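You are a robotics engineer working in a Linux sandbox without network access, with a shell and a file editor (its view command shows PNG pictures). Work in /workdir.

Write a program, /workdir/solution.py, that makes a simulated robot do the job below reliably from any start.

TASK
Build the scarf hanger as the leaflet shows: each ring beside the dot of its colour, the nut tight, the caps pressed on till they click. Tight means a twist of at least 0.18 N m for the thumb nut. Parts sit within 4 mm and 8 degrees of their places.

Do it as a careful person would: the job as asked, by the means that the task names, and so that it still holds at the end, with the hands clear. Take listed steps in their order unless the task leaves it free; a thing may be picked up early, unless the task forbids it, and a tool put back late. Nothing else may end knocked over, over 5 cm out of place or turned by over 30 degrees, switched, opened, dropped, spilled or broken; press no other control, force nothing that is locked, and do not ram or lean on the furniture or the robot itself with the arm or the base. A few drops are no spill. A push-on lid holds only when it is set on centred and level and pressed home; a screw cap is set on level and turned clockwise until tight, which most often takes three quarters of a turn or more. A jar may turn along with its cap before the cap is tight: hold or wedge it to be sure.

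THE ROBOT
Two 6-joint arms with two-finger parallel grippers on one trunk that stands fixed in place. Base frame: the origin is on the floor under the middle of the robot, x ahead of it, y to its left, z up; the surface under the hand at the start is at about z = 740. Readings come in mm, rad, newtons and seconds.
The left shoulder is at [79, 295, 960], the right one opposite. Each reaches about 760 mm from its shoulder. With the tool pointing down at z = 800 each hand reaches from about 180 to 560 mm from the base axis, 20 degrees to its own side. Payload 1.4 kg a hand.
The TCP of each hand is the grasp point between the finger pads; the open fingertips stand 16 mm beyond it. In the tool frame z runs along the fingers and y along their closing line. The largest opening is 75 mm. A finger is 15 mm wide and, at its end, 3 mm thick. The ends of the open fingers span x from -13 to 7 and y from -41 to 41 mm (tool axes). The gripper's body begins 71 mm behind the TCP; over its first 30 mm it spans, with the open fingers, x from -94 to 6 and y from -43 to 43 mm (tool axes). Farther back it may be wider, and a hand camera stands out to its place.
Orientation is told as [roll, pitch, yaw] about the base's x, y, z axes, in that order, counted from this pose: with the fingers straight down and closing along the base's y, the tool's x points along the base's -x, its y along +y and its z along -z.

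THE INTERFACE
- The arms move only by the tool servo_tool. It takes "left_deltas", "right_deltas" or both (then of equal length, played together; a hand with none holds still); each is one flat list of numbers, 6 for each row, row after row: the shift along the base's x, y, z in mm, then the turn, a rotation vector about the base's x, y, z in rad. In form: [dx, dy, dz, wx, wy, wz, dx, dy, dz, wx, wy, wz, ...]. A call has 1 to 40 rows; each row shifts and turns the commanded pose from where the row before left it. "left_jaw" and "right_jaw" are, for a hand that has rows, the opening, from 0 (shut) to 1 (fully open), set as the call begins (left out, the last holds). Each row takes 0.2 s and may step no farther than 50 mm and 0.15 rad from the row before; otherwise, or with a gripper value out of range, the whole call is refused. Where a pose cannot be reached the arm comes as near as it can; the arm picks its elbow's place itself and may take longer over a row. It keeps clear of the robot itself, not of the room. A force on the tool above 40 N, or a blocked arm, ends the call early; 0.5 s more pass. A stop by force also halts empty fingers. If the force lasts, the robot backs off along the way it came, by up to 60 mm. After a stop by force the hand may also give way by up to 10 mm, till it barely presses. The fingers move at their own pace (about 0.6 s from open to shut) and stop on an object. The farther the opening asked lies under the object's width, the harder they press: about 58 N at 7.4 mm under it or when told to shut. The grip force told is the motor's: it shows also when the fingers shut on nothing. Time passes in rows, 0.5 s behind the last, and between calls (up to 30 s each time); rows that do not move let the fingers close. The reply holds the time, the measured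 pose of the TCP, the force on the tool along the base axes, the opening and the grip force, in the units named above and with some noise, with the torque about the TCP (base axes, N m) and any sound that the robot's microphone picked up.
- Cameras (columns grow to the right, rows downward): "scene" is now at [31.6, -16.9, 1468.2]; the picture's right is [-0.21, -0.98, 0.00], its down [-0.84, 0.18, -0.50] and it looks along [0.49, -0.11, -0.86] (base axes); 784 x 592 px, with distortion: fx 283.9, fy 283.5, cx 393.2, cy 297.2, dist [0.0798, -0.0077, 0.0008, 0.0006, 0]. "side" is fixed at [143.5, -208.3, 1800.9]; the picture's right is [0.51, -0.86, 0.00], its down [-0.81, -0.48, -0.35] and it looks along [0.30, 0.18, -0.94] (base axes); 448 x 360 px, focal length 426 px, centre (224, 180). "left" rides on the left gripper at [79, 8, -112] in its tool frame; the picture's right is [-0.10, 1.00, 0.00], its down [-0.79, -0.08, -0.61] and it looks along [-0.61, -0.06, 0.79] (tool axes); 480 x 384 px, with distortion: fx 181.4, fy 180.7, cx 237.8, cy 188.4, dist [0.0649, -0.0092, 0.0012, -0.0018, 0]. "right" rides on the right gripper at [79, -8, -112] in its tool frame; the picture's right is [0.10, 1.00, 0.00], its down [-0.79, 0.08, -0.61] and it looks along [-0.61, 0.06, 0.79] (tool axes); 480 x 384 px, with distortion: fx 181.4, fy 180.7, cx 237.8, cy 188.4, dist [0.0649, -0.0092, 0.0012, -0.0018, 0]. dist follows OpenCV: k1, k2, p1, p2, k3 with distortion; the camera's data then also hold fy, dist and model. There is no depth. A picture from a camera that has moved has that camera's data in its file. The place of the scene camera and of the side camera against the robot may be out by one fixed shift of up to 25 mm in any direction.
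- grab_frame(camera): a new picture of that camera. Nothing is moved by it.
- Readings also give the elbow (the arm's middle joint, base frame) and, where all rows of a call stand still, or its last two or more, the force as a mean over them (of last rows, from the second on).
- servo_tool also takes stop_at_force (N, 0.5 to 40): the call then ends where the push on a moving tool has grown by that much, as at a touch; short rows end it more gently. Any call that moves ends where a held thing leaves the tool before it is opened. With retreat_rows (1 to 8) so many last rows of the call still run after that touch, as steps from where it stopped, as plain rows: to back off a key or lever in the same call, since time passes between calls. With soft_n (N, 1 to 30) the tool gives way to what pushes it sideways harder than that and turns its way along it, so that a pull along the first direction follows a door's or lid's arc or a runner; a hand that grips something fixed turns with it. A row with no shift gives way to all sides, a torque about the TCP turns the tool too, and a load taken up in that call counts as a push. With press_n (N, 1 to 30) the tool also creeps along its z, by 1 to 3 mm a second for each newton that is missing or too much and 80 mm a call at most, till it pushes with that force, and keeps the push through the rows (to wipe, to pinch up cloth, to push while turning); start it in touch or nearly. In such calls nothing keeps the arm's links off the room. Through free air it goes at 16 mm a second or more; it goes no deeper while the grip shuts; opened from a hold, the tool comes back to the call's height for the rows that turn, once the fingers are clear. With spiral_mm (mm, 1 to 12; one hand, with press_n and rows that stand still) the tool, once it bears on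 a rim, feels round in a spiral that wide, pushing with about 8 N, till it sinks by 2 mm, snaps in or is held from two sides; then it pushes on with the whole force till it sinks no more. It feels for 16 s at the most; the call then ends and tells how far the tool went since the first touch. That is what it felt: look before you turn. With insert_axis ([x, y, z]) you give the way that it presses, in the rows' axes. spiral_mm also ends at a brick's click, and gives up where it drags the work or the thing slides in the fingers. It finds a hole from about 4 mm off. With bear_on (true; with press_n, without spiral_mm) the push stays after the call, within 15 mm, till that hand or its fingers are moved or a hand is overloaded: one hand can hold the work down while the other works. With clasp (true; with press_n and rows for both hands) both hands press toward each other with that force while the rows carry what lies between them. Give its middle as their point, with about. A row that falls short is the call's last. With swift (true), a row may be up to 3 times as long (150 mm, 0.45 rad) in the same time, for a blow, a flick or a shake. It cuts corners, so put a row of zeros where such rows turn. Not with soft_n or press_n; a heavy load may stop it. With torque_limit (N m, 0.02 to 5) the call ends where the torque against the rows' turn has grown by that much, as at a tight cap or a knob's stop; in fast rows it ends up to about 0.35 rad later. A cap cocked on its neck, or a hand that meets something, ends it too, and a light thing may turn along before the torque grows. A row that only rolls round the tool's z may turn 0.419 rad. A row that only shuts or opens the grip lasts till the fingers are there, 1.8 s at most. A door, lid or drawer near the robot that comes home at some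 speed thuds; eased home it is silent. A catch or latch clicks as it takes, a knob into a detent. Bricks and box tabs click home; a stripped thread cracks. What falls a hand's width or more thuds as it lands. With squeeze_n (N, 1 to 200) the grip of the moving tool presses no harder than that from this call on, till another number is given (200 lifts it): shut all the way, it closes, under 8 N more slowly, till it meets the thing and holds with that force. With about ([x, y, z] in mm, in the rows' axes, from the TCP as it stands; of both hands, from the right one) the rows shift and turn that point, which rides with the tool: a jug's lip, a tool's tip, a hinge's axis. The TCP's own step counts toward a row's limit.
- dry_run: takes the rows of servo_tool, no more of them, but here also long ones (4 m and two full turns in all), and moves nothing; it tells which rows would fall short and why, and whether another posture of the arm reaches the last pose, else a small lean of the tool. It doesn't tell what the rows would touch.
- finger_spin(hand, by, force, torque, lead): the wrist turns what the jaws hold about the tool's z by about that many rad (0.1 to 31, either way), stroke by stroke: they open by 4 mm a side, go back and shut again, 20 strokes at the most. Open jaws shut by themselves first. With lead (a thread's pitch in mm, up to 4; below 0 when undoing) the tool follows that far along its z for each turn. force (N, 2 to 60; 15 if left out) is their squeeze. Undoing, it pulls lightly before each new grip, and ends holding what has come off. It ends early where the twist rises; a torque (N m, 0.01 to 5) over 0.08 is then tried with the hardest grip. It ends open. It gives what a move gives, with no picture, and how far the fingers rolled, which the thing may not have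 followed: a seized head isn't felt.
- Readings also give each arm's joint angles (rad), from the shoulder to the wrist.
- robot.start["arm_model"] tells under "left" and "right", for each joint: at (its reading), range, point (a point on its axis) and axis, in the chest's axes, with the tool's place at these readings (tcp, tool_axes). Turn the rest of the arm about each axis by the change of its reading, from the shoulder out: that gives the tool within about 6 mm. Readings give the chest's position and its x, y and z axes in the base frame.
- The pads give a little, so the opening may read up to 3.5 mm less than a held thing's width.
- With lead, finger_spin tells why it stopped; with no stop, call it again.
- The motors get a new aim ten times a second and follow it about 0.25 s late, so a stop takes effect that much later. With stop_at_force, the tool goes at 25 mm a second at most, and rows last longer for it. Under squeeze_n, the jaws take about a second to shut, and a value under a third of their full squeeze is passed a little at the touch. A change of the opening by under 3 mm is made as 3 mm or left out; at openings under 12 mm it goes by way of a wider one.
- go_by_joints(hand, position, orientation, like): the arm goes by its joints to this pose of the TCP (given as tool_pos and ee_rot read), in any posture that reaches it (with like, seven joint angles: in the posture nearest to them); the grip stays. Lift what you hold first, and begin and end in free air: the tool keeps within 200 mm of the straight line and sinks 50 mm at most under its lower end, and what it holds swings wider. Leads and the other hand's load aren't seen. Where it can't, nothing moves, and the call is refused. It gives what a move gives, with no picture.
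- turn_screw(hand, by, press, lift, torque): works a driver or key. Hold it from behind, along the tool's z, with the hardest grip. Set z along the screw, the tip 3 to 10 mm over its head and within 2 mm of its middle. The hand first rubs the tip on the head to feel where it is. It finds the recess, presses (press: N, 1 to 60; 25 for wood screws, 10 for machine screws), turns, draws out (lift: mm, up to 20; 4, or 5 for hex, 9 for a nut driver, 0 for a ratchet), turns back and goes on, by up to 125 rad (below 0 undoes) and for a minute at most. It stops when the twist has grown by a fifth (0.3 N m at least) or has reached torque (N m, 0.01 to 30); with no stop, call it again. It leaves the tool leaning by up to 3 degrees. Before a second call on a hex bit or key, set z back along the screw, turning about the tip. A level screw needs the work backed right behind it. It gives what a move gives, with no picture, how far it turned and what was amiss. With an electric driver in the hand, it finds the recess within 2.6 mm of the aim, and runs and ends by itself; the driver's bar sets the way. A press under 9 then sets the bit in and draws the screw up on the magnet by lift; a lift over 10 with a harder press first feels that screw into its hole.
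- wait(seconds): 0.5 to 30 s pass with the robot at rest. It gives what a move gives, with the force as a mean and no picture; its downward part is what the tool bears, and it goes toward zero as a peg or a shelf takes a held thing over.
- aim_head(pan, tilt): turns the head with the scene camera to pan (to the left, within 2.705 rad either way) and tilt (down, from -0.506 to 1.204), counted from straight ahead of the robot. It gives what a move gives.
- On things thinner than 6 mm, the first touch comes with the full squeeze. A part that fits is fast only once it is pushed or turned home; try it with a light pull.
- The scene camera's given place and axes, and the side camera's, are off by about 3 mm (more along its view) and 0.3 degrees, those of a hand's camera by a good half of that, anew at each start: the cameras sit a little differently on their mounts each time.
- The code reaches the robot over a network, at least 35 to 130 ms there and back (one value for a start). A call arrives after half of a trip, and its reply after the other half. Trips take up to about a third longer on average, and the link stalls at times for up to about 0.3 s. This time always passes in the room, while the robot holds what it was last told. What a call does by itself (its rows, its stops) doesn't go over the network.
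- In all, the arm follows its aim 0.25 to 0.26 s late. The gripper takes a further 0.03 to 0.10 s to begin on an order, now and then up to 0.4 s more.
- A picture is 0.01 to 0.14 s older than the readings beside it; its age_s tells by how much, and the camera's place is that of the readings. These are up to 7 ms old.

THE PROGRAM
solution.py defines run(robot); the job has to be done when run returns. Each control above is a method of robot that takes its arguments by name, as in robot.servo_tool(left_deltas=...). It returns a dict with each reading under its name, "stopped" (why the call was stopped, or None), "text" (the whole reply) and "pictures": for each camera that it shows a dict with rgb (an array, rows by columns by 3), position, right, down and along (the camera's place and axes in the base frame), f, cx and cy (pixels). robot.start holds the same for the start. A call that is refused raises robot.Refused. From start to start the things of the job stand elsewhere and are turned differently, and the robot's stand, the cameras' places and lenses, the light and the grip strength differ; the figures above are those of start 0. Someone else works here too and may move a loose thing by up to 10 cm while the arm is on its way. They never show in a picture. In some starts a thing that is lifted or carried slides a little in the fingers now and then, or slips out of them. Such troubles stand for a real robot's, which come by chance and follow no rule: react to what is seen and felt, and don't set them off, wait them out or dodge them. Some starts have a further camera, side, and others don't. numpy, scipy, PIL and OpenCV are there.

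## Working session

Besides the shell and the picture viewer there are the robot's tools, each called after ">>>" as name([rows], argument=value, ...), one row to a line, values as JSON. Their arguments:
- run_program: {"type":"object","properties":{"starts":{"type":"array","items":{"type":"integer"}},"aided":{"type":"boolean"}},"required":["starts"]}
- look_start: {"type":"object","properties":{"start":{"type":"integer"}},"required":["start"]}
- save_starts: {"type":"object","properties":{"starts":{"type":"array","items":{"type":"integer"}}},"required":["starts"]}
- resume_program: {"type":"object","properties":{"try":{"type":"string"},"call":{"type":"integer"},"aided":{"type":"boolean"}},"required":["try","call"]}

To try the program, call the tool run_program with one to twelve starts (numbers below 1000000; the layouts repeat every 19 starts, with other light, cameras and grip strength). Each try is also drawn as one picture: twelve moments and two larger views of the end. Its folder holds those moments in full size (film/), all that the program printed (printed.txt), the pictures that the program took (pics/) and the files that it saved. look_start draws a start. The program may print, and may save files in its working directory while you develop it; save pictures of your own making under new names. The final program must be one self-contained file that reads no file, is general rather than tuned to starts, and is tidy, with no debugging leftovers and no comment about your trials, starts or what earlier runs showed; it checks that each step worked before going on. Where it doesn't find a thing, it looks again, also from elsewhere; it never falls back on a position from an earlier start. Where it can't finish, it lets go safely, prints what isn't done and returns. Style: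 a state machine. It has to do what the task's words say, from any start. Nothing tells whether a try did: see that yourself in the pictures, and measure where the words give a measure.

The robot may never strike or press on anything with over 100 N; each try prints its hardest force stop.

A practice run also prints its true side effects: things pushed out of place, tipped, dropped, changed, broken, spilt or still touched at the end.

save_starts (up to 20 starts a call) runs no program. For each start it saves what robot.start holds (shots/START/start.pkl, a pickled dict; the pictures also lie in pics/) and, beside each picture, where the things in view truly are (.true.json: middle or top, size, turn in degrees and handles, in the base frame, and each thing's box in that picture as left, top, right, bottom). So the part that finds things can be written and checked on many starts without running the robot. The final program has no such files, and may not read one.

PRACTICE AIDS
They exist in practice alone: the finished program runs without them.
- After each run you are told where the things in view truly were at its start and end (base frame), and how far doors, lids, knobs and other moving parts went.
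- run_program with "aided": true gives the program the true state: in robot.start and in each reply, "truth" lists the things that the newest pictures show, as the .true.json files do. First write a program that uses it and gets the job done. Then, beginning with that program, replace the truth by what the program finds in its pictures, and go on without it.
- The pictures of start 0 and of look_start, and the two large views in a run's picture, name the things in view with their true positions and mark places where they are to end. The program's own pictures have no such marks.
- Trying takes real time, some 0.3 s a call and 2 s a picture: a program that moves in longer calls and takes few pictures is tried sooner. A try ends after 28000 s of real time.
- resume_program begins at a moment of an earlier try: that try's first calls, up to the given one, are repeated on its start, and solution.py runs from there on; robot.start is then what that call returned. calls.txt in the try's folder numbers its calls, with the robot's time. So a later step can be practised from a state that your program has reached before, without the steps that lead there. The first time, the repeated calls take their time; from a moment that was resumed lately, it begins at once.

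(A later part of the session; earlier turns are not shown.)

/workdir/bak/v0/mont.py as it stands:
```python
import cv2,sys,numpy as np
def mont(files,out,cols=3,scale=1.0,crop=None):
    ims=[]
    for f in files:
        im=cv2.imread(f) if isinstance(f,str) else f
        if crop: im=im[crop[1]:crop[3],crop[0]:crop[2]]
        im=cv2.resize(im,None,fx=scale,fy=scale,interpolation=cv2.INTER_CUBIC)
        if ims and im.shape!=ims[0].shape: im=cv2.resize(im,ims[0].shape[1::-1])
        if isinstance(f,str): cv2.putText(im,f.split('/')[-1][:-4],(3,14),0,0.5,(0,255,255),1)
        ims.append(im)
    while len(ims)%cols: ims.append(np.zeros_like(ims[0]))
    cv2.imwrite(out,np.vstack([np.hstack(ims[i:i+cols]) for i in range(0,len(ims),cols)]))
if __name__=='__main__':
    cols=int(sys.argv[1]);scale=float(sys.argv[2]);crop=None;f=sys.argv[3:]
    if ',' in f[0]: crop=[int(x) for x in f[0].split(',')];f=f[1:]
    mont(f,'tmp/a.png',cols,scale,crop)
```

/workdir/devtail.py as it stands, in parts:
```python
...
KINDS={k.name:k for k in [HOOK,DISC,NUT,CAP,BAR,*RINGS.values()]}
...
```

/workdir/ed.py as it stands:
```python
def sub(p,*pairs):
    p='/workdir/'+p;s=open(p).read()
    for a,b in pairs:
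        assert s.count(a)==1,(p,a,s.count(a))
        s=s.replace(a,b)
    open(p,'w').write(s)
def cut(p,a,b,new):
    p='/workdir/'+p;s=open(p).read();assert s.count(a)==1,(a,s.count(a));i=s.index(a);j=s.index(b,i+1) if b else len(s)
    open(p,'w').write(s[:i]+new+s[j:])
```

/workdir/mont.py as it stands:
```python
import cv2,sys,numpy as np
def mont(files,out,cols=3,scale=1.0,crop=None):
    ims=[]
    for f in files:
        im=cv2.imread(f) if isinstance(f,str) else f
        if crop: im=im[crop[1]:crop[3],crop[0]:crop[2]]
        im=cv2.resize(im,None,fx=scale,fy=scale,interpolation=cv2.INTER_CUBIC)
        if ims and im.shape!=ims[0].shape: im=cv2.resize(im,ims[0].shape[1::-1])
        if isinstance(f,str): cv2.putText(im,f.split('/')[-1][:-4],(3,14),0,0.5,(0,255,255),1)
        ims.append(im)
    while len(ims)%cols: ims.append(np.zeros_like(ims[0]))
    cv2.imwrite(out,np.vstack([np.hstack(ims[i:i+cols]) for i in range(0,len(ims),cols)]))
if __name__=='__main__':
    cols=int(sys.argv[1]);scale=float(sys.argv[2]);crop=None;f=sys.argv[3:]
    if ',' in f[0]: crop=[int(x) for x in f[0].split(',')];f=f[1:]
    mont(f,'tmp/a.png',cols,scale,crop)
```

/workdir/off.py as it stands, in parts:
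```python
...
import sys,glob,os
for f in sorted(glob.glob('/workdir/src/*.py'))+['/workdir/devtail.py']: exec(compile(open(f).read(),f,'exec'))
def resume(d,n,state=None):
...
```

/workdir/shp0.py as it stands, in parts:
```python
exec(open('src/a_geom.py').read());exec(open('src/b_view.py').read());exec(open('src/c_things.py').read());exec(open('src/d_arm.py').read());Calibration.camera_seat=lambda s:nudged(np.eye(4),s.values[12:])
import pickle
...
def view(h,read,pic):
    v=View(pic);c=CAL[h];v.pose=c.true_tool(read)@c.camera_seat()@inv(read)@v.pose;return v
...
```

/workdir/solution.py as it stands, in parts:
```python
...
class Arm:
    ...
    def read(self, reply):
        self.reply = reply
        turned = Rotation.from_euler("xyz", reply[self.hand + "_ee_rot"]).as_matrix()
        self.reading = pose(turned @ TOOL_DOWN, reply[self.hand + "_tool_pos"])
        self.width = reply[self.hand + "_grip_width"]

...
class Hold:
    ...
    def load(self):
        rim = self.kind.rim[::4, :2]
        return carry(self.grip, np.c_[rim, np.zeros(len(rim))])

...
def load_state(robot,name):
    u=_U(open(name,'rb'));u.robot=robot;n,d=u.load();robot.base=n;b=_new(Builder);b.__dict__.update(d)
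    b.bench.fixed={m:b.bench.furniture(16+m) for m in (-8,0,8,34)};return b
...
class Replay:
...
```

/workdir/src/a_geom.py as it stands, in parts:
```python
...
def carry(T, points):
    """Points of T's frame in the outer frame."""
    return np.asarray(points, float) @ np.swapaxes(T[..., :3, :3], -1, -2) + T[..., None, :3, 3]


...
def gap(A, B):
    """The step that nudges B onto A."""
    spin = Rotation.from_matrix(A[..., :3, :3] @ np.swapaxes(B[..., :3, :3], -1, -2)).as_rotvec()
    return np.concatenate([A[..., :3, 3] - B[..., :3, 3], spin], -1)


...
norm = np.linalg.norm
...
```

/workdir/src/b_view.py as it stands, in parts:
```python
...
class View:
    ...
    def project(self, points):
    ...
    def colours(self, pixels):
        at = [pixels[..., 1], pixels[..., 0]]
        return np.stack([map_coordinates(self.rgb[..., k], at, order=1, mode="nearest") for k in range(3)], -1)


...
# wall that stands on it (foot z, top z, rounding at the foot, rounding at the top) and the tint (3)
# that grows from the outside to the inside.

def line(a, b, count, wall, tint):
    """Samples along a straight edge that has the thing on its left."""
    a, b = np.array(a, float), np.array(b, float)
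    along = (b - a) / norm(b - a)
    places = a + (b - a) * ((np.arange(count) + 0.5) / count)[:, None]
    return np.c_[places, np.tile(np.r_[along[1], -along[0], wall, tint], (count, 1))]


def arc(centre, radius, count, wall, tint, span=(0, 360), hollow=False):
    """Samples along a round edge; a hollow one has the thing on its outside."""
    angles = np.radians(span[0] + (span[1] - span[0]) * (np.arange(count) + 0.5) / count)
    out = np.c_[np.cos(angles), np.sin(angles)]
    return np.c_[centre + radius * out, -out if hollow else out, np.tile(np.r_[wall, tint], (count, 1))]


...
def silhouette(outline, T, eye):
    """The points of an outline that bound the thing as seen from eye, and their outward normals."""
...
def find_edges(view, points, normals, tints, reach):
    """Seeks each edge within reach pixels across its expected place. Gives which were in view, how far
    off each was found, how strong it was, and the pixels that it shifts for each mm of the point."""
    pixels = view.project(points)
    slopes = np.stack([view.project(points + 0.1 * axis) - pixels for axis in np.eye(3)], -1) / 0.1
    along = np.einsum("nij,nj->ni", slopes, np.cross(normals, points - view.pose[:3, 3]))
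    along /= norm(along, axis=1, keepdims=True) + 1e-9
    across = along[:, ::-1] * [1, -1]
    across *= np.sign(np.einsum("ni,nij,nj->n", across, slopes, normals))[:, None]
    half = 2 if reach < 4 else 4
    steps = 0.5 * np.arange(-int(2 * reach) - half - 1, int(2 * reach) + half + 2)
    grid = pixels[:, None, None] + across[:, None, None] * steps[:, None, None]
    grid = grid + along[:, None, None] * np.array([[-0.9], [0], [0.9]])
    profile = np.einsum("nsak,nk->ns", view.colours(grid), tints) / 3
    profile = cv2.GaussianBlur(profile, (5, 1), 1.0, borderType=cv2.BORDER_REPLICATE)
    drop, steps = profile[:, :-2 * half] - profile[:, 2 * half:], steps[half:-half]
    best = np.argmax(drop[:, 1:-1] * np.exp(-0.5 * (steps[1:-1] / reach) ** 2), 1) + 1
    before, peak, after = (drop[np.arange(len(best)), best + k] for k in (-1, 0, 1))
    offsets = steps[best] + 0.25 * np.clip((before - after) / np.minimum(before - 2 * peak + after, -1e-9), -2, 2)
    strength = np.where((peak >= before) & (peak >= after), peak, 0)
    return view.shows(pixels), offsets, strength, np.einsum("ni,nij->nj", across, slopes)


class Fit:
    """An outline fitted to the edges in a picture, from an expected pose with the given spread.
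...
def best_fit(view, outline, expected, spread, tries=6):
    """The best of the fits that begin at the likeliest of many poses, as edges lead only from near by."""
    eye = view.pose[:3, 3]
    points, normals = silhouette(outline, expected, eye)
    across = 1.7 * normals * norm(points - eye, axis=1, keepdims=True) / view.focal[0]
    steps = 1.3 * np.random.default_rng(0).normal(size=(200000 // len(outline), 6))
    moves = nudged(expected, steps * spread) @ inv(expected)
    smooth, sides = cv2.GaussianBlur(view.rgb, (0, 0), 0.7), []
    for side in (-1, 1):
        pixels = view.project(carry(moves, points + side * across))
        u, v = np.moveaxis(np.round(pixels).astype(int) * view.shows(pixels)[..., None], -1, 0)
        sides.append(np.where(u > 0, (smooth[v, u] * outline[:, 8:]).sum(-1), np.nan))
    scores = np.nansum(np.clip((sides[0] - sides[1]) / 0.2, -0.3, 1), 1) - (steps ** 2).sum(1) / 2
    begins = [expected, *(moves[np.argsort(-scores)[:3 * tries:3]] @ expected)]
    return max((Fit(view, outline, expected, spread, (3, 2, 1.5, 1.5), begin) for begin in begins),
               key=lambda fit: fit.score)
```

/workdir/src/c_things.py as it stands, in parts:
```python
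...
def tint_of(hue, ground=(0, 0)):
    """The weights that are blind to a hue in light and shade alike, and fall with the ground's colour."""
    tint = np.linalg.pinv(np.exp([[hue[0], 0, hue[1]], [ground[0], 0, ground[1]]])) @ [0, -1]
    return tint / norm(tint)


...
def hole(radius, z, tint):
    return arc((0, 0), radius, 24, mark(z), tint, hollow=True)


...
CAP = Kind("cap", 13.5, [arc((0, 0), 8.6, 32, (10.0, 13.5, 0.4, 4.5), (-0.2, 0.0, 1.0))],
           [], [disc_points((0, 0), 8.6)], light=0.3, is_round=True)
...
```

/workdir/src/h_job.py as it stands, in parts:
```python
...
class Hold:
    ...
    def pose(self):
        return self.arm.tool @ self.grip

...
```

View /workdir/tmp/b.png

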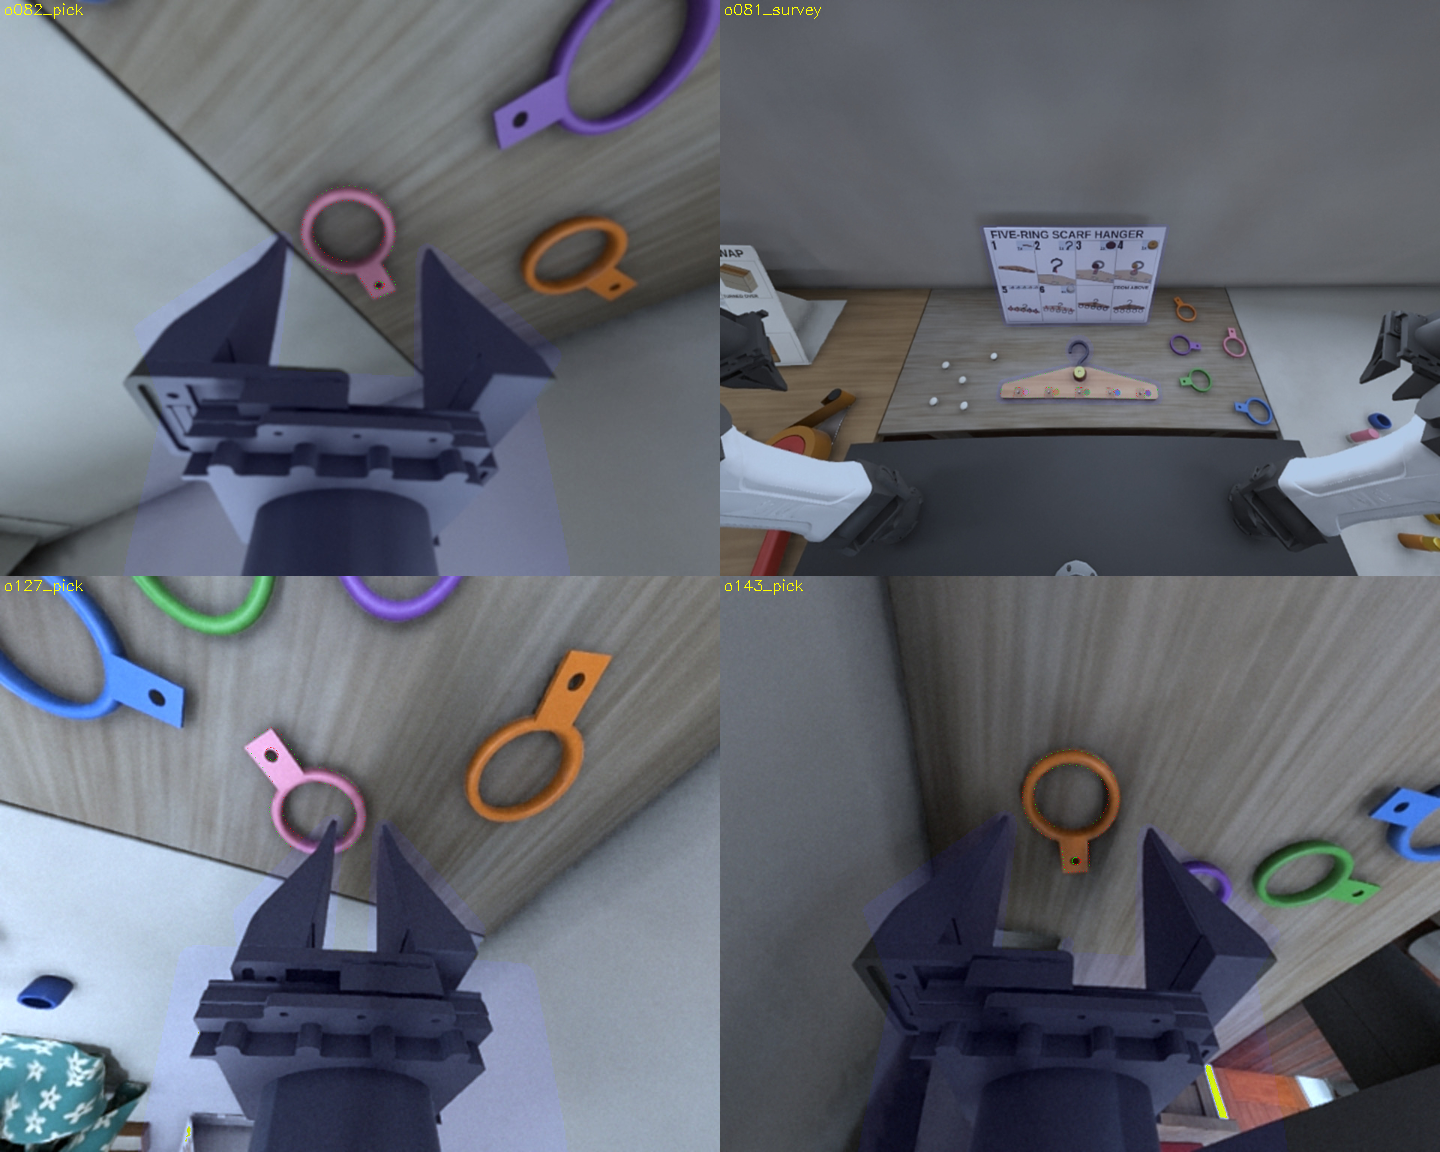

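View /workdir/tmp/a.png

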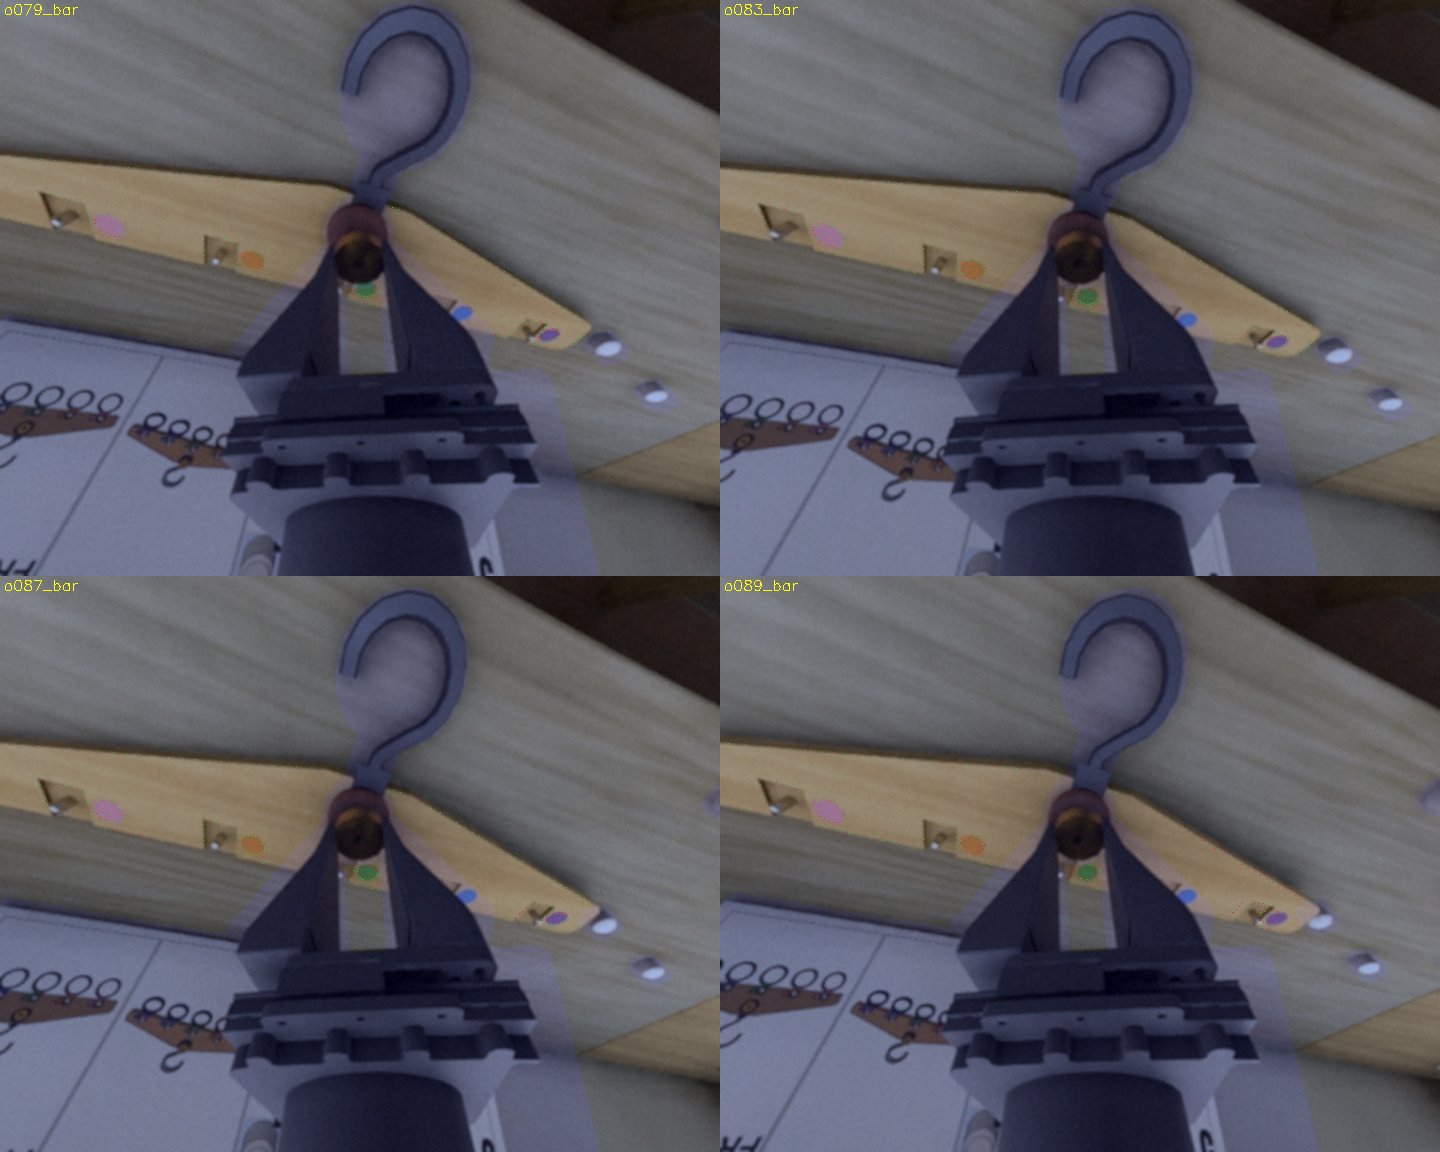

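```bash
cd /workdir; sed -n '/== 157 PICK/,/== 203/p' runs/025_start27/printed.txt | cut -c1-150; python3 mont.py 4 2.0 400,260,560,420 runs/025_start27/o0{64_pick,65_grip,66_grip,68_grip,70_grip,78_grip,82_grip,86_grip}.jpg; cp tmp/a.png tmp/b.png;  python3 mont.py 2 3.4 380,220,580,420 runs/025_start23/o082_pick.jpg runs/025_start20/o143_pick.jpg
```

```text
== 157 PICK 295s real 210
pick thumb nut n44/0.69 p[488.11 250.76 739.2 ] r[-0.01  0.03 -0.  ] sw-0.11 [ 0.17  0.4  -0.8  -0.    0.    0.  ]
shut [-0.84 -0.79] 1.10 -0.51 25.10
grip n26/0.60 p[548.69 -25.74 739.55] r[ -0.01   0.01 -29.86] sw-0.14 [ 0.67  0.04  0.06 -0.    0.   -0.  ] 25.10
== 169 MOUNT 313s real 222
grip n11/0.25 p[ 374.51 -184.03  782.95] r[ -0.07  -0.27 -29.86] sw0.12 [-2.53  0.1  -0.   -0.   -0.   -0.  ] 25.00
slid [2.53 0.1  0.  ] [ 0.01 -0.03  0.  ]
sight [ 0.49  0.45 22.91] [-0.08 -0.26 -0.  ]
grip n17/0.39 p[ 375.22 -183.22  777.9 ] r[  0.1   -0.09 -29.86] sw0.03 [ 0.06 -0.06  0.    0.   -0.    0.  ] 25.00
slid [2.5  0.07 0.  ] [ 0.   -0.09  0.  ]
sight [ 0.98  2.65 17.75] [ 0.06 -0.05  0.  ]
grip n13/0.28 p[ 374.02 -183.57  776.08] r[  0.01  -0.17 -29.86] sw0.31 [-0.17  0.04  0.01  0.   -0.    0.  ] 25.00
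slid [2.59 0.09 0.  ] [-0.   -0.12  0.  ]
sight [-0.14  0.14 16.02] [-0.02 -0.14 -0.  ]
grip n17/0.38 p[ 373.69 -183.51  775.2 ] r[  0.16  -0.22 -29.86] sw0.20 [-0.19  0.05  0.01 -0.   -0.   -0.  ] 25.00
slid [ 2.69  0.12 -0.01] [ 0.  -0.2  0. ]
sight [-0.43  0.18 15.7 ] [ 0.11 -0.16  0.  ]
grip n19/0.41 p[ 373.96 -184.2   775.11] r[  0.13   0.07 -29.86] sw-0.05 [ 0.39 -0.08  0.01  0.    0.   -0.  ] 25.00
slid [ 2.49  0.08 -0.01] [ 0.   -0.17  0.  ]
sight [-0.24  0.28 15.71] [ 0.15  0.03 -0.  ]
grip n21/0.48 p[ 374.16 -184.21  774.99] r[ -0.05   0.39 -29.86] sw-0.26 [ 0.53  0.   -0.01  0.    0.01  0.  ] 25.00
slid [ 2.23  0.08 -0.01] [-0.    0.03  0.  ]
sight [ 0.08  0.23 15.56] [ 0.06  0.21 -0.  ]
grip n18/0.41 p[ 374.29 -184.27  774.9 ] r[ -0.06   0.41 -29.86] sw-0.14 [ 0.17 -0.07  0.    0.    0.    0.  ] 25.00
slid [ 2.14  0.04 -0.01] [-0.    0.15  0.  ]
sight [ 0.18  0.22 15.62] [0.01 0.31 0.  ]
grip n22/0.50 p[ 373.99 -184.73  774.79] r[ -0.11   0.55 -29.86] sw-0.12 [ 0.01 -0.27 -0.    0.    0.   -0.  ] 25.00
slid [ 2.14 -0.09 -0.01] [-0.02  0.27  0.  ]
sight [ 0.22  0.1  15.6 ] [-0.03  0.43  0.  ]
SUNK 0 -4.61 [ 0.2  -0.15] 7.02
TWISTED 0.74 [-1.16 -0.79] 5.78
grip n17/0.39 p[ 374.4  -179.42  769.06] r[ -0.53   0.94 -29.86] sw0.34 [-0.49  0.18  0.01 -0.    0.    0.  ] 25.00
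slid [ 2.38 -0.   -0.01] [-0.01  0.3   0.  ]
sight [-1.79 -0.92 10.33] [-0.44  0.96  0.  ]
DEPTH 0.27 [-1.79 -0.92]
grip n15/0.34 p[ 372.22 -180.99  772.69] r[ -0.15   1.42 -29.85] sw0.17 [ 0.04  0.12 -0.   -0.    0.    0.  ] 25.00
slid [ 2.36  0.06 -0.01] [-0.   0.4  0. ]
sight [-1.74 -0.93 10.58] [-0.01  1.35  0.  ]
grip n25/0.57 p[ 371.94 -180.86  776.41] r[ -0.04   2.04 -29.84] sw0.01 [0.25 0.01 0.   0.   0.01 0.  ] 25.00
slid [ 2.23  0.06 -0.02] [-0.01  0.62  0.  ]
sight [-1.59 -0.99 10.73] [ 0.19  1.83 -0.  ]
grip n21/0.48 p[ 372.42 -181.17  781.58] r[  0.09   1.75 -29.85] sw0.10 [-0.05 -0.32  0.01  0.    0.   -0.  ] 25.00
slid [ 2.26 -0.09 -0.02] [-0.02  0.64  0.01]
Trying to put the part on its pin: the bar is not where it was.
== 202 RECOVER 342s real 261
== 203 LAY 343s real 262
```

View /workdir/tmp/b.png

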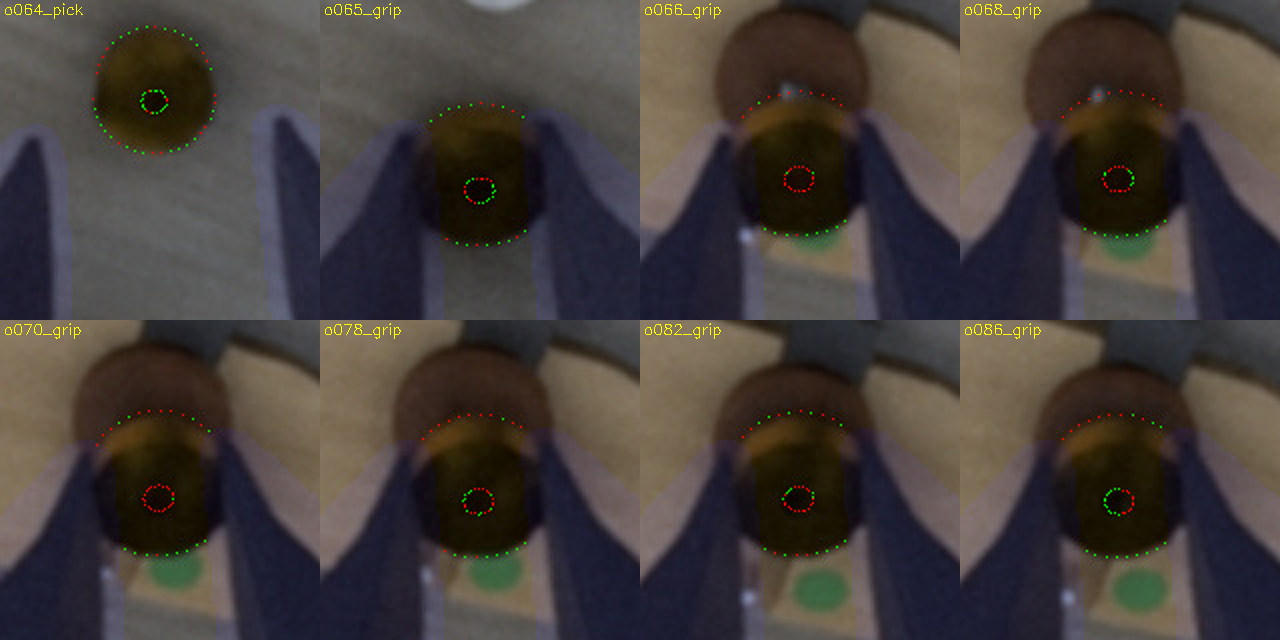

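View /workdir/tmp/a.png

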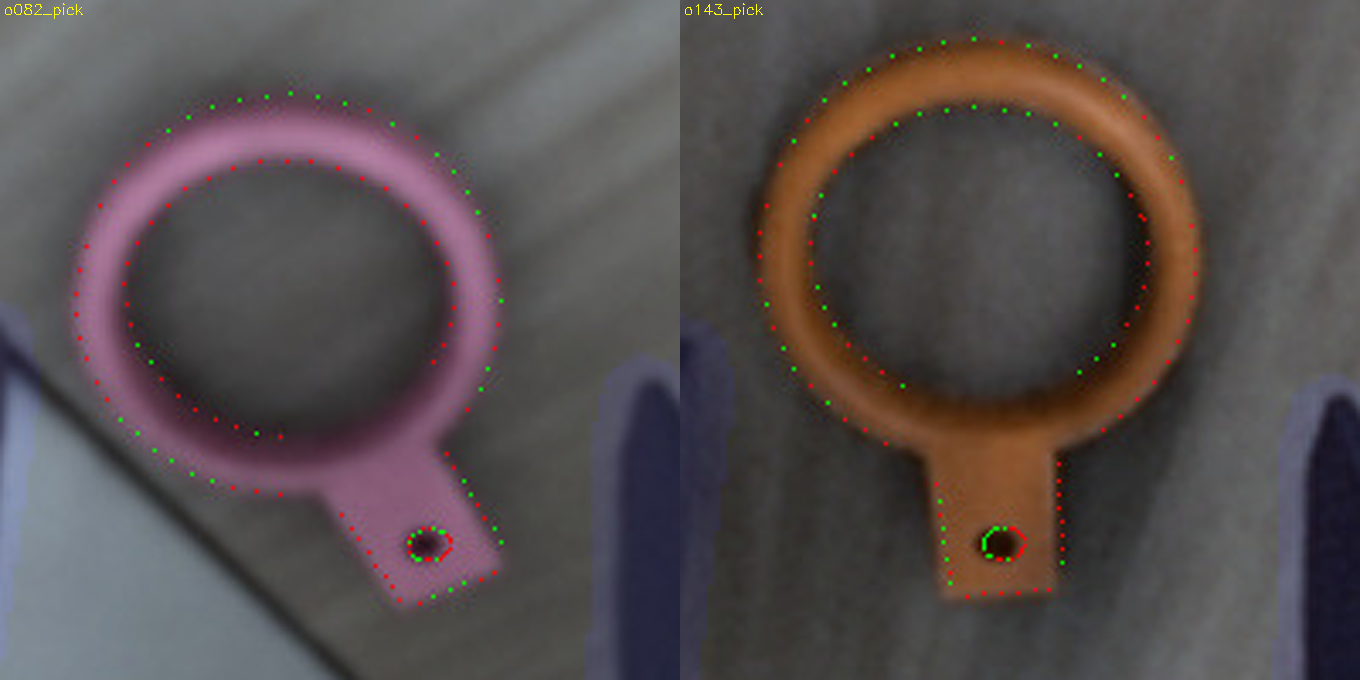

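```bash
cd /workdir; mkdir -p tmp/ds; cat > dump.py <<'E'
"""dump the best_fit problems of PICK and MOUNT states of a run"""
import sys
src=open(sys.argv[1]+'/solution.py').read() if len(sys.argv)>2 else open('/workdir/solution.py').read()
exec(compile(src,'solution','exec'))
import glob,os,copy
d=os.path.abspath(sys.argv[1]);os.chdir('/workdir/tmp/rp')
calls=[];f=open(d+'/calls.pkl','rb');start=pickle.load(f)
offs=[]
while True:
    p=f.tell()
    try: pickle.load(f)
    except EOFError: break
    offs.append(p)
out=[];cur={}
_bf=best_fit
def best_fit(view,outline,expected,spread,tries=6):
    fit=_bf(view,outline,expected,spread,tries)
    who=sys._getframe(1).f_code.co_name
    if who!='fit_bar':
        fr=sys._getframe(1).f_locals
        kind=fr['self'].kind if who=='fitted' else fr['kind'] if who=='pick' else fr['seat'].kind
        v=dict(view.__dict__);v['rgb']=v['rgb'].astype(np.float16)
        out.append(dict(run=os.path.basename(d),who=who if who!='fitted' else sys._getframe(2).f_code.co_name,kind=kind.name,view=v,shift=(kind.outline-outline)[0,:2],expected=expected,spread=np.array(spread),pose=fit.pose,share=fit.share,call=cur['b'].robot.n+cur['b'].robot.base,state=cur['n']))
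    return fit
def note(*a): pass
for n in sorted(int(os.path.basename(x)[1:-4]) for x in glob.glob(d+'/s[0-9]*.pkl')):
    r=Replay(d+'/calls.pkl')
    if n>=len(offs): continue
    r.f.seek(offs[n]);b=load_state(r,d+'/s%d.pkl'%n);cur.update(b=b,n=n)
    if b.state.name in('PICK','MOUNT'):
        try: getattr(b,b.state.name.lower())()
        except (Trouble,EOFError) as e: print(n,e)
pickle.dump(out,open('/workdir/tmp/ds/%s.pkl'%os.path.basename(d),'wb'));print(len(out))
E
ls runs/025_start20 | grep -v "jpg\|pkl"; (time python3 dump.py runs/025_start20 | tail -3) 2>&1 | head -5 & (for s in 23 26 27; do python3 dump.py runs/025_start$s | tail -1; done); wait; du -sh tmp/ds
```

```text
calls.txt
film
film.png
pics
printed.txt
solution.py
36
30
33
820 the cap has slid in the fingers
892 the cap has slid in the fingers
170

real	0m43.833s
332M	tmp/ds
```

```bash
cd /workdir; cat > ds.py <<'E'
import sys,glob,os
for f in sorted(glob.glob('/workdir/src/*.py'))+['/workdir/devtail.py']: exec(compile(open(f).read(),f,'exec'))
def load(pred):
    out=[]
    for f in sorted(glob.glob('/workdir/tmp/ds/*.pkl')):
        for e in pickle.load(open(f,'rb')):
            if pred(e):
                v=object.__new__(View);v.__dict__.update(e['view']);v.rgb=v.rgb.astype(np.float32);e['view']=v;out.append(e)
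    return out
def crop(view,fits,centre,half=40,k=5,gain=110,label=''):
    u,v=np.round(view.project(centre)).astype(int)
    M=np.array([[k,0,k*(half-u)+(k-1)/2],[0,k,k*(half-v)+(k-1)/2]],float)
    im=cv2.warpAffine(np.clip(view.rgb[...,::-1]*gain,0,255).astype(np.uint8),M,(2*half*k,2*half*k),flags=cv2.INTER_CUBIC)
    for f in fits:
        P,_=silhouette(f._outline,f.pose,view.pose[:3,3])
        for p,a,s in zip(view.project(P),f.agree,f.seen):
            if s: cv2.circle(im,tuple(np.round(M@np.r_[p,1]).astype(int).tolist()),1,(0,255,0) if a else (0,0,255),-1)
    cv2.putText(im,label,(3,14),0,0.5,(0,255,255),1)
    return im
from mont import mont
E
cat > t1.py <<'E'
from ds import *
E=load(lambda e:e['kind']=='cap' and e['who'] in('__init__','follow'))
print(len(E))
ims=[]
for e in E:
    if e['state'] in (594,606,783,796,807,820,831,844) and len(ims)<16:
        o=CAP.outline;f=best_fit(e['view'],o,e['expected'],e['spread'])
        ims.append(crop(e['view'],[f],e['expected'][:3,3]+[0,0,8],half=30,k=5,label='%d %s %.1f'%(e['call'],e['who'],gap(f.pose,e['expected'])[0])))
mont(ims,'tmp/a.png',4)
E
python3 t1.py
```

```text
67
```

View /workdir/tmp/a.png

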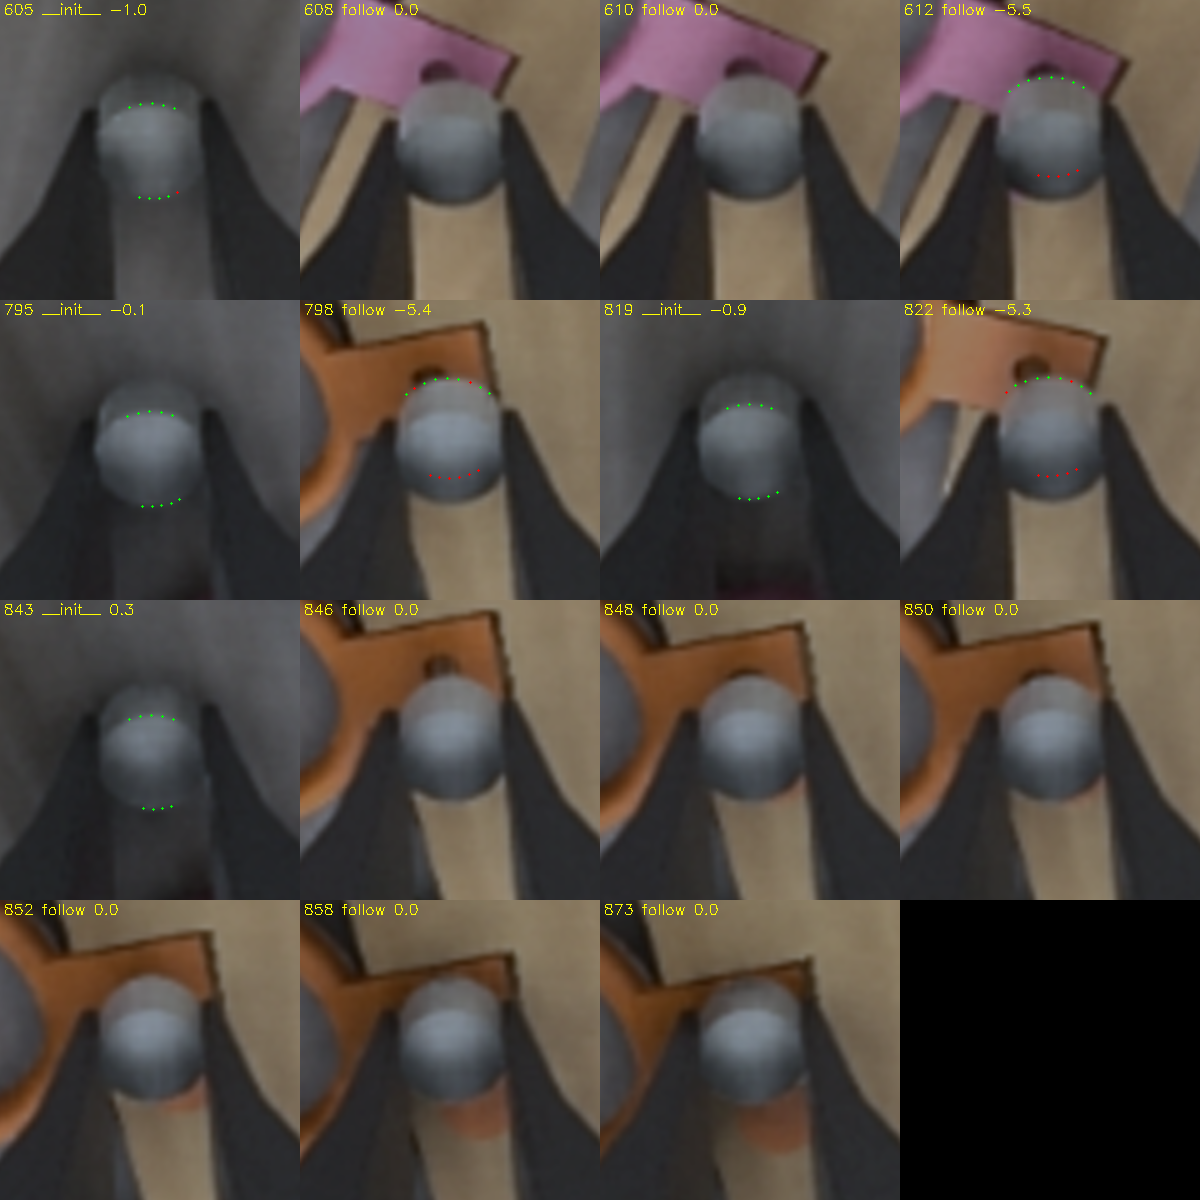

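```bash
cd /workdir; sed -i "s/v\['rgb'\]=v\['rgb'\].astype(np.float16)/v['rgb']=v['rgb'].astype(np.float16);v['hidden']=v['hidden'].copy()/" dump.py; (python3 dump.py runs/025_start20 1 | tail -1) & (for s in 23 26 27; do python3 dump.py runs/025_start$s 1 | tail -1; done); wait
python3 - <<'E'
from ed import *
sub('src/b_view.py',
("""# that grows from the outside to the inside.
""","""# that grows from the outside to the inside, or ANY_TINT where any change of colour will do.
ANY_TINT = np.zeros(3)


def contrast(change, tints):
    \"\"\"How much a change of colour, from the outside to the inside, looks like an edge.\"\"\"
    return np.where(np.any(tints, -1), (change * tints).sum(-1), 0.6 * norm(change, axis=-1))

"""),
("""    profile = np.einsum("nsak,nk->ns", view.colours(grid), tints) / 3
    profile = cv2.GaussianBlur(profile, (5, 1), 1.0, borderType=cv2.BORDER_REPLICATE)
    drop, steps = profile[:, :-2 * half] - profile[:, 2 * half:], steps[half:-half]
""","""    profile = cv2.GaussianBlur(view.colours(grid).mean(2), (5, 1), 1.0, borderType=cv2.BORDER_REPLICATE)
    drop, steps = contrast(profile[:, :-2 * half] - profile[:, 2 * half:], tints[:, None]), steps[half:-half]
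"""),
("""        sides.append(np.where(u > 0, (smooth[v, u] * outline[:, 8:]).sum(-1), np.nan))
    scores = np.nansum(np.clip((sides[0] - sides[1]) / 0.2, -0.3, 1), 1) - (steps ** 2).sum(1) / 2
""","""        sides.append(np.where(u[..., None] > 0, smooth[v, u], np.nan))
    scores = np.nansum(np.clip(contrast(sides[0] - sides[1], outline[:, 8:]) / 0.2, -0.3, 1), 1) - (steps ** 2).sum(1) / 2
"""))
E
cat > t2.py <<'E'
from ds import *
E=load(lambda e:'ring' in e['kind'])
def variant(kind,name):
    o=kind.outline.copy();hue=kind.hue;n=len(kind.rim)
    if name=='any': o[:,8:]=0
    if name=='anyrim': o[:n,8:]=0
    if name=='sum':
        t=tint_of(hue)-tint_of((0,0),hue);o[:n,8:]=t/norm(t)
    if name=='ringness': o[:n,8:]=-tint_of((0,0),hue)
    return o
ims=[]
for name in ('now','any','anyrim','sum','ringness'):
    res={}
    for e in E:
        kind=KINDS[e['kind']];o=variant(kind,name);o[:,:2]-=e['shift']
        f=best_fit(e['view'],o,e['expected'],e['spread'])
        res.setdefault((e['run'][-2:],e['kind'][:2],e['who'][:4]),[]).append(f.share)
        if e['who']=='pick' and (e['run'][-2:],e['call']) in (('23',222),('20',454),('20',415),('20',528)):
            ims.append(crop(e['view'],[f],carry(e['expected'],[kind.middle])[0],half=50,k=3,label=name+' %.2f'%f.share))
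    print(name,' '.join('%s%s%s %.2f'%(*k,np.mean(v)) for k,v in res.items()),'ALL %.3f'%np.mean([np.mean(v) for v in res.values()]))
mont(ims,'tmp/a.png',len(ims)//5)
E
python3 t2.py
```

```text
36
30
33
170
now 20pupick 0.65 20pu__in 0.71 20grpick 0.71 20gr__in 0.70 20pipick 0.46 20pi__in 0.45 20pifoll 0.45 20pimoun 0.43 20orpick 0.43 20or__in 0.43 20orfoll 0.58 20ormoun 0.54 20grfoll 0.75 20grmoun 0.67 20blpick 0.75 20bl__in 0.69 20blfoll 0.65 20blmoun 0.64 20pufoll 0.68 20pumoun 0.67 23pipick 0.33 ALL 0.589
any 20pupick 0.59 20pu__in 0.55 20grpick 0.68 20gr__in 0.67 20pipick 0.63 20pi__in 0.63 20pifoll 0.73 20pimoun 0.68 20orpick 0.62 20or__in 0.74 20orfoll 0.58 20ormoun 0.60 20grfoll 0.71 20grmoun 0.60 20blpick 0.54 20bl__in 0.61 20blfoll 0.63 20blmoun 0.43 20pufoll 0.64 20pumoun 0.54 23pipick 0.56 ALL 0.617
anyrim 20pupick 0.51 20pu__in 0.53 20grpick 0.63 20gr__in 0.62 20pipick 0.40 20pi__in 0.36 20pifoll 0.52 20pimoun 0.49 20orpick 0.52 20or__in 0.58 20orfoll 0.53 20ormoun 0.52 20grfoll 0.74 20grmoun 0.51 20blpick 0.39 20bl__in 0.53 20blfoll 0.60 20blmoun 0.40 20pufoll 0.71 20pumoun 0.57 23pipick 0.53 ALL 0.532
sum 20pupick 0.66 20pu__in 0.60 20grpick 0.69 20gr__in 0.75 20pipick 0.50 20pi__in 0.56 20pifoll 0.43 20pimoun 0.58 20orpick 0.47 20or__in 0.39 20orfoll 0.55 20ormoun 0.60 20grfoll 0.71 20grmoun 0.58 20blpick 0.68 20bl__in 0.60 20blfoll 0.66 20blmoun 0.59 20pufoll 0.63 20pumoun 0.60 23pipick 0.47 ALL 0.585
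ringness 20pupick 0.59 20pu__in 0.54 20grpick 0.63 20gr__in 0.57 20pipick 0.54 20pi__in 0.52 20pifoll 0.63 20pimoun 0.56 20orpick 0.52 20or__in 0.40 20orfoll 0.51 20ormoun 0.49 20grfoll 0.63 20grmoun 0.51 20blpick 0.53 20bl__in 0.48 20blfoll 0.58 20blmoun 0.31 20pufoll 0.56 20pumoun 0.47 23pipick 0.67 ALL 0.535
```

View /workdir/tmp/a.png

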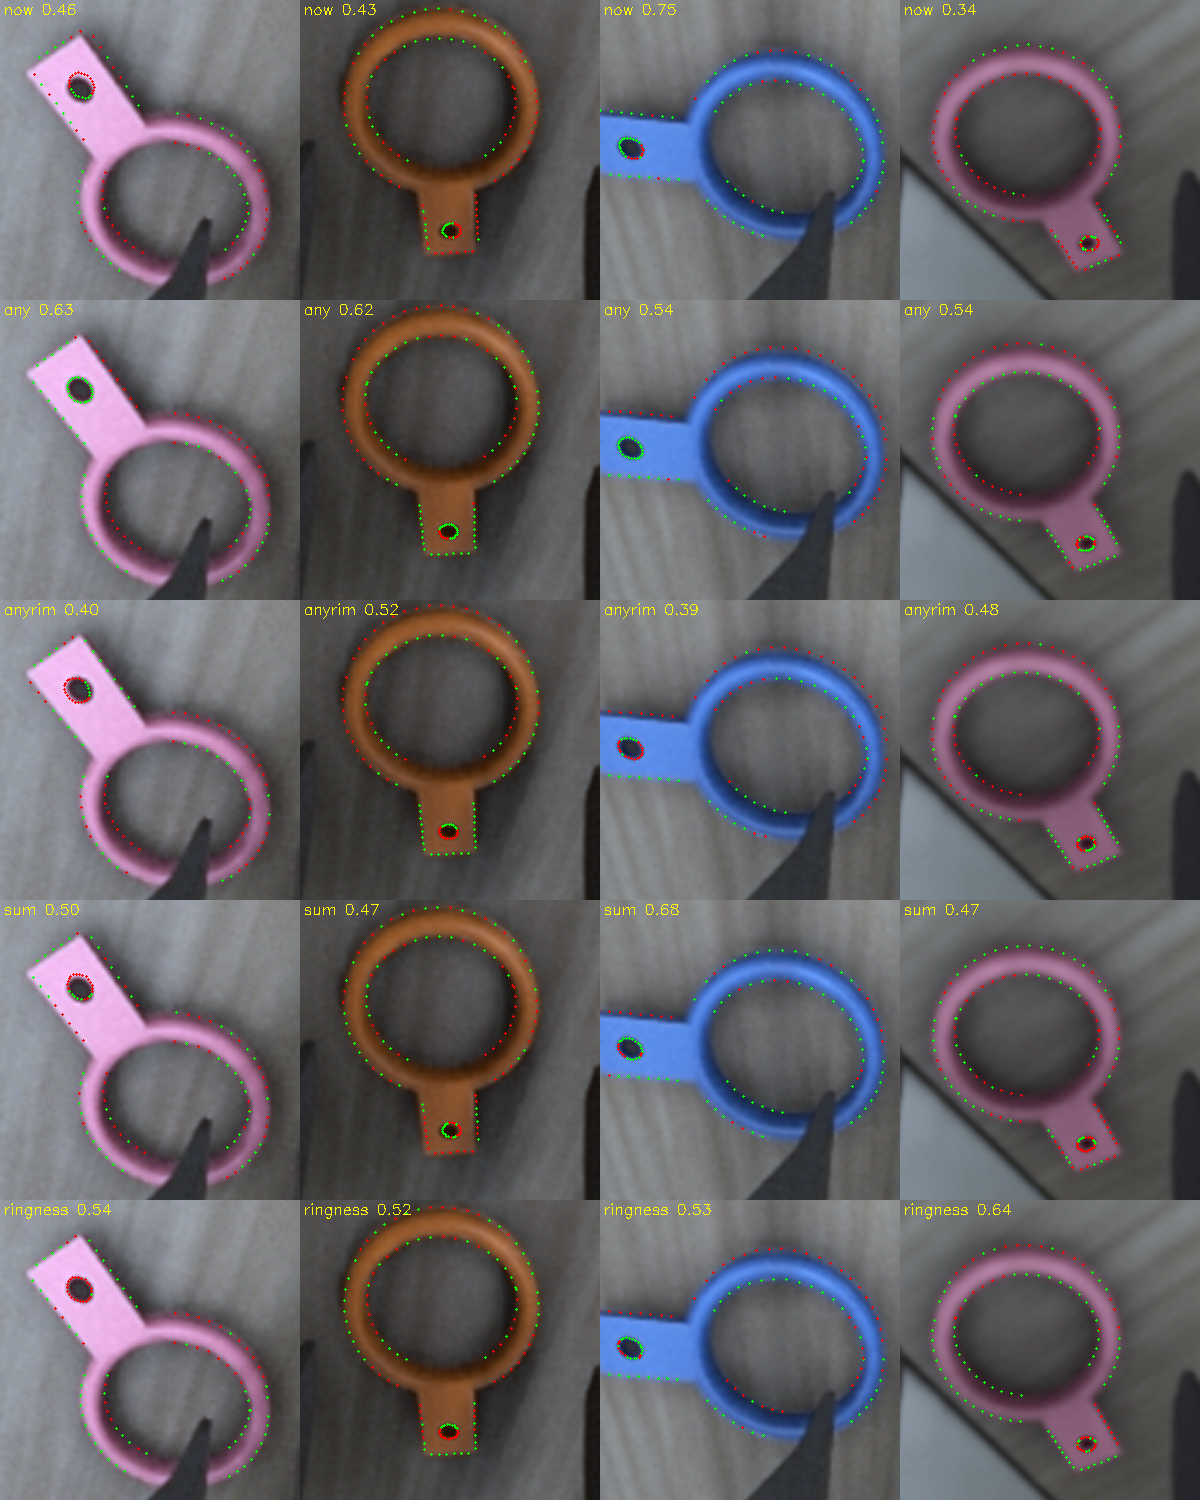

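```bash
cd /workdir; cat > t3.py <<'E'
from ds import *
E=load(lambda e:'ring' in e['kind'])
E=[e for i,e in enumerate(E) if e['who']!='follow' or i%2==0]
E=[e for i,e in enumerate(E) if e['run'][-2:]!='23' or i%4==0]
print(len(E))
def outline(p):
    ro,ri,f1,r1,t1,f2,r2,t2,my,w,end,tf,hr=p;A=ANY_TINT;tab=(tf,11,0,0);m=np.array([0,my])
    return np.vstack([arc(m,ro,44,(f1,11,r1,t1),A,(120,420)),arc(m,ri,36,(f2,11,r2,t2),A,(120,420),hollow=True),
      line((w,-13),(w,9),8,tab,A),line((8,end),(-8,end),6,tab,A),line((-w,9),(-w,-13),8,tab,A),hole(hr,11,A)])
p=np.array([28.8,23,3,3,2,3,3,2,-43.4,9,10,8,3.17])
for e in E:
    o=outline(p);o[:,:2]-=e['shift'];e['pose']=best_fit(e['view'],o,e['expected'],e['spread']).pose
def score(p,keep=False):
    s=[]
    for e in E:
        o=outline(p);o[:,:2]-=e['shift']
        f=Fit(e['view'],o,e['expected'],e['spread'],(2,1.5),e['pose'])
        if keep: e['pose']=f.pose
        s.append((np.exp(-(f.misses/0.7)**2)*f.seen).sum()/f.seen.sum())
    return np.mean(s)
best=score(p,True)
for it in range(4):
    for i in range(len(p)):
        h=[.3,.3,1.5,.8,.6,1.5,.8,.6,.3,.15,.2,1,.12][i]/(1+it/2)
        for sg in (1,-1):
            moved=False
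            for _ in range(5):
                q=p.copy();q[i]+=sg*h
                if i in(3,4,6,7) and q[i]<0: break
                s=score(q)
                if s>best+1e-4: best,p,moved=s,q,True
                else: break
            if moved: break
    best=score(p,True);print(it,'%.3f'%best,p,flush=True)
E
time python3 t3.py
```

```text
35
0 0.774 [ 29.1   23.3    1.5    3.     2.     9.     3.     2.   -43.4    9.15  10.    11.     3.17]
1 0.790 [ 28.9   23.5    0.5    3.53   1.2    9.     3.     2.4  -43.4    9.25  10.    11.     3.17]
2 0.793 [ 28.9   23.5    0.5    3.53   1.2    9.     2.6    2.1  -43.55   9.25  10.    11.     3.17]
3 0.800 [ 28.9   23.62  -0.1    3.53   1.2    9.     2.28   2.34 -43.55   9.25  10.08  10.6    3.22]
real	0m25.494s
user	0m25.101s
sys	0m0.332s
```

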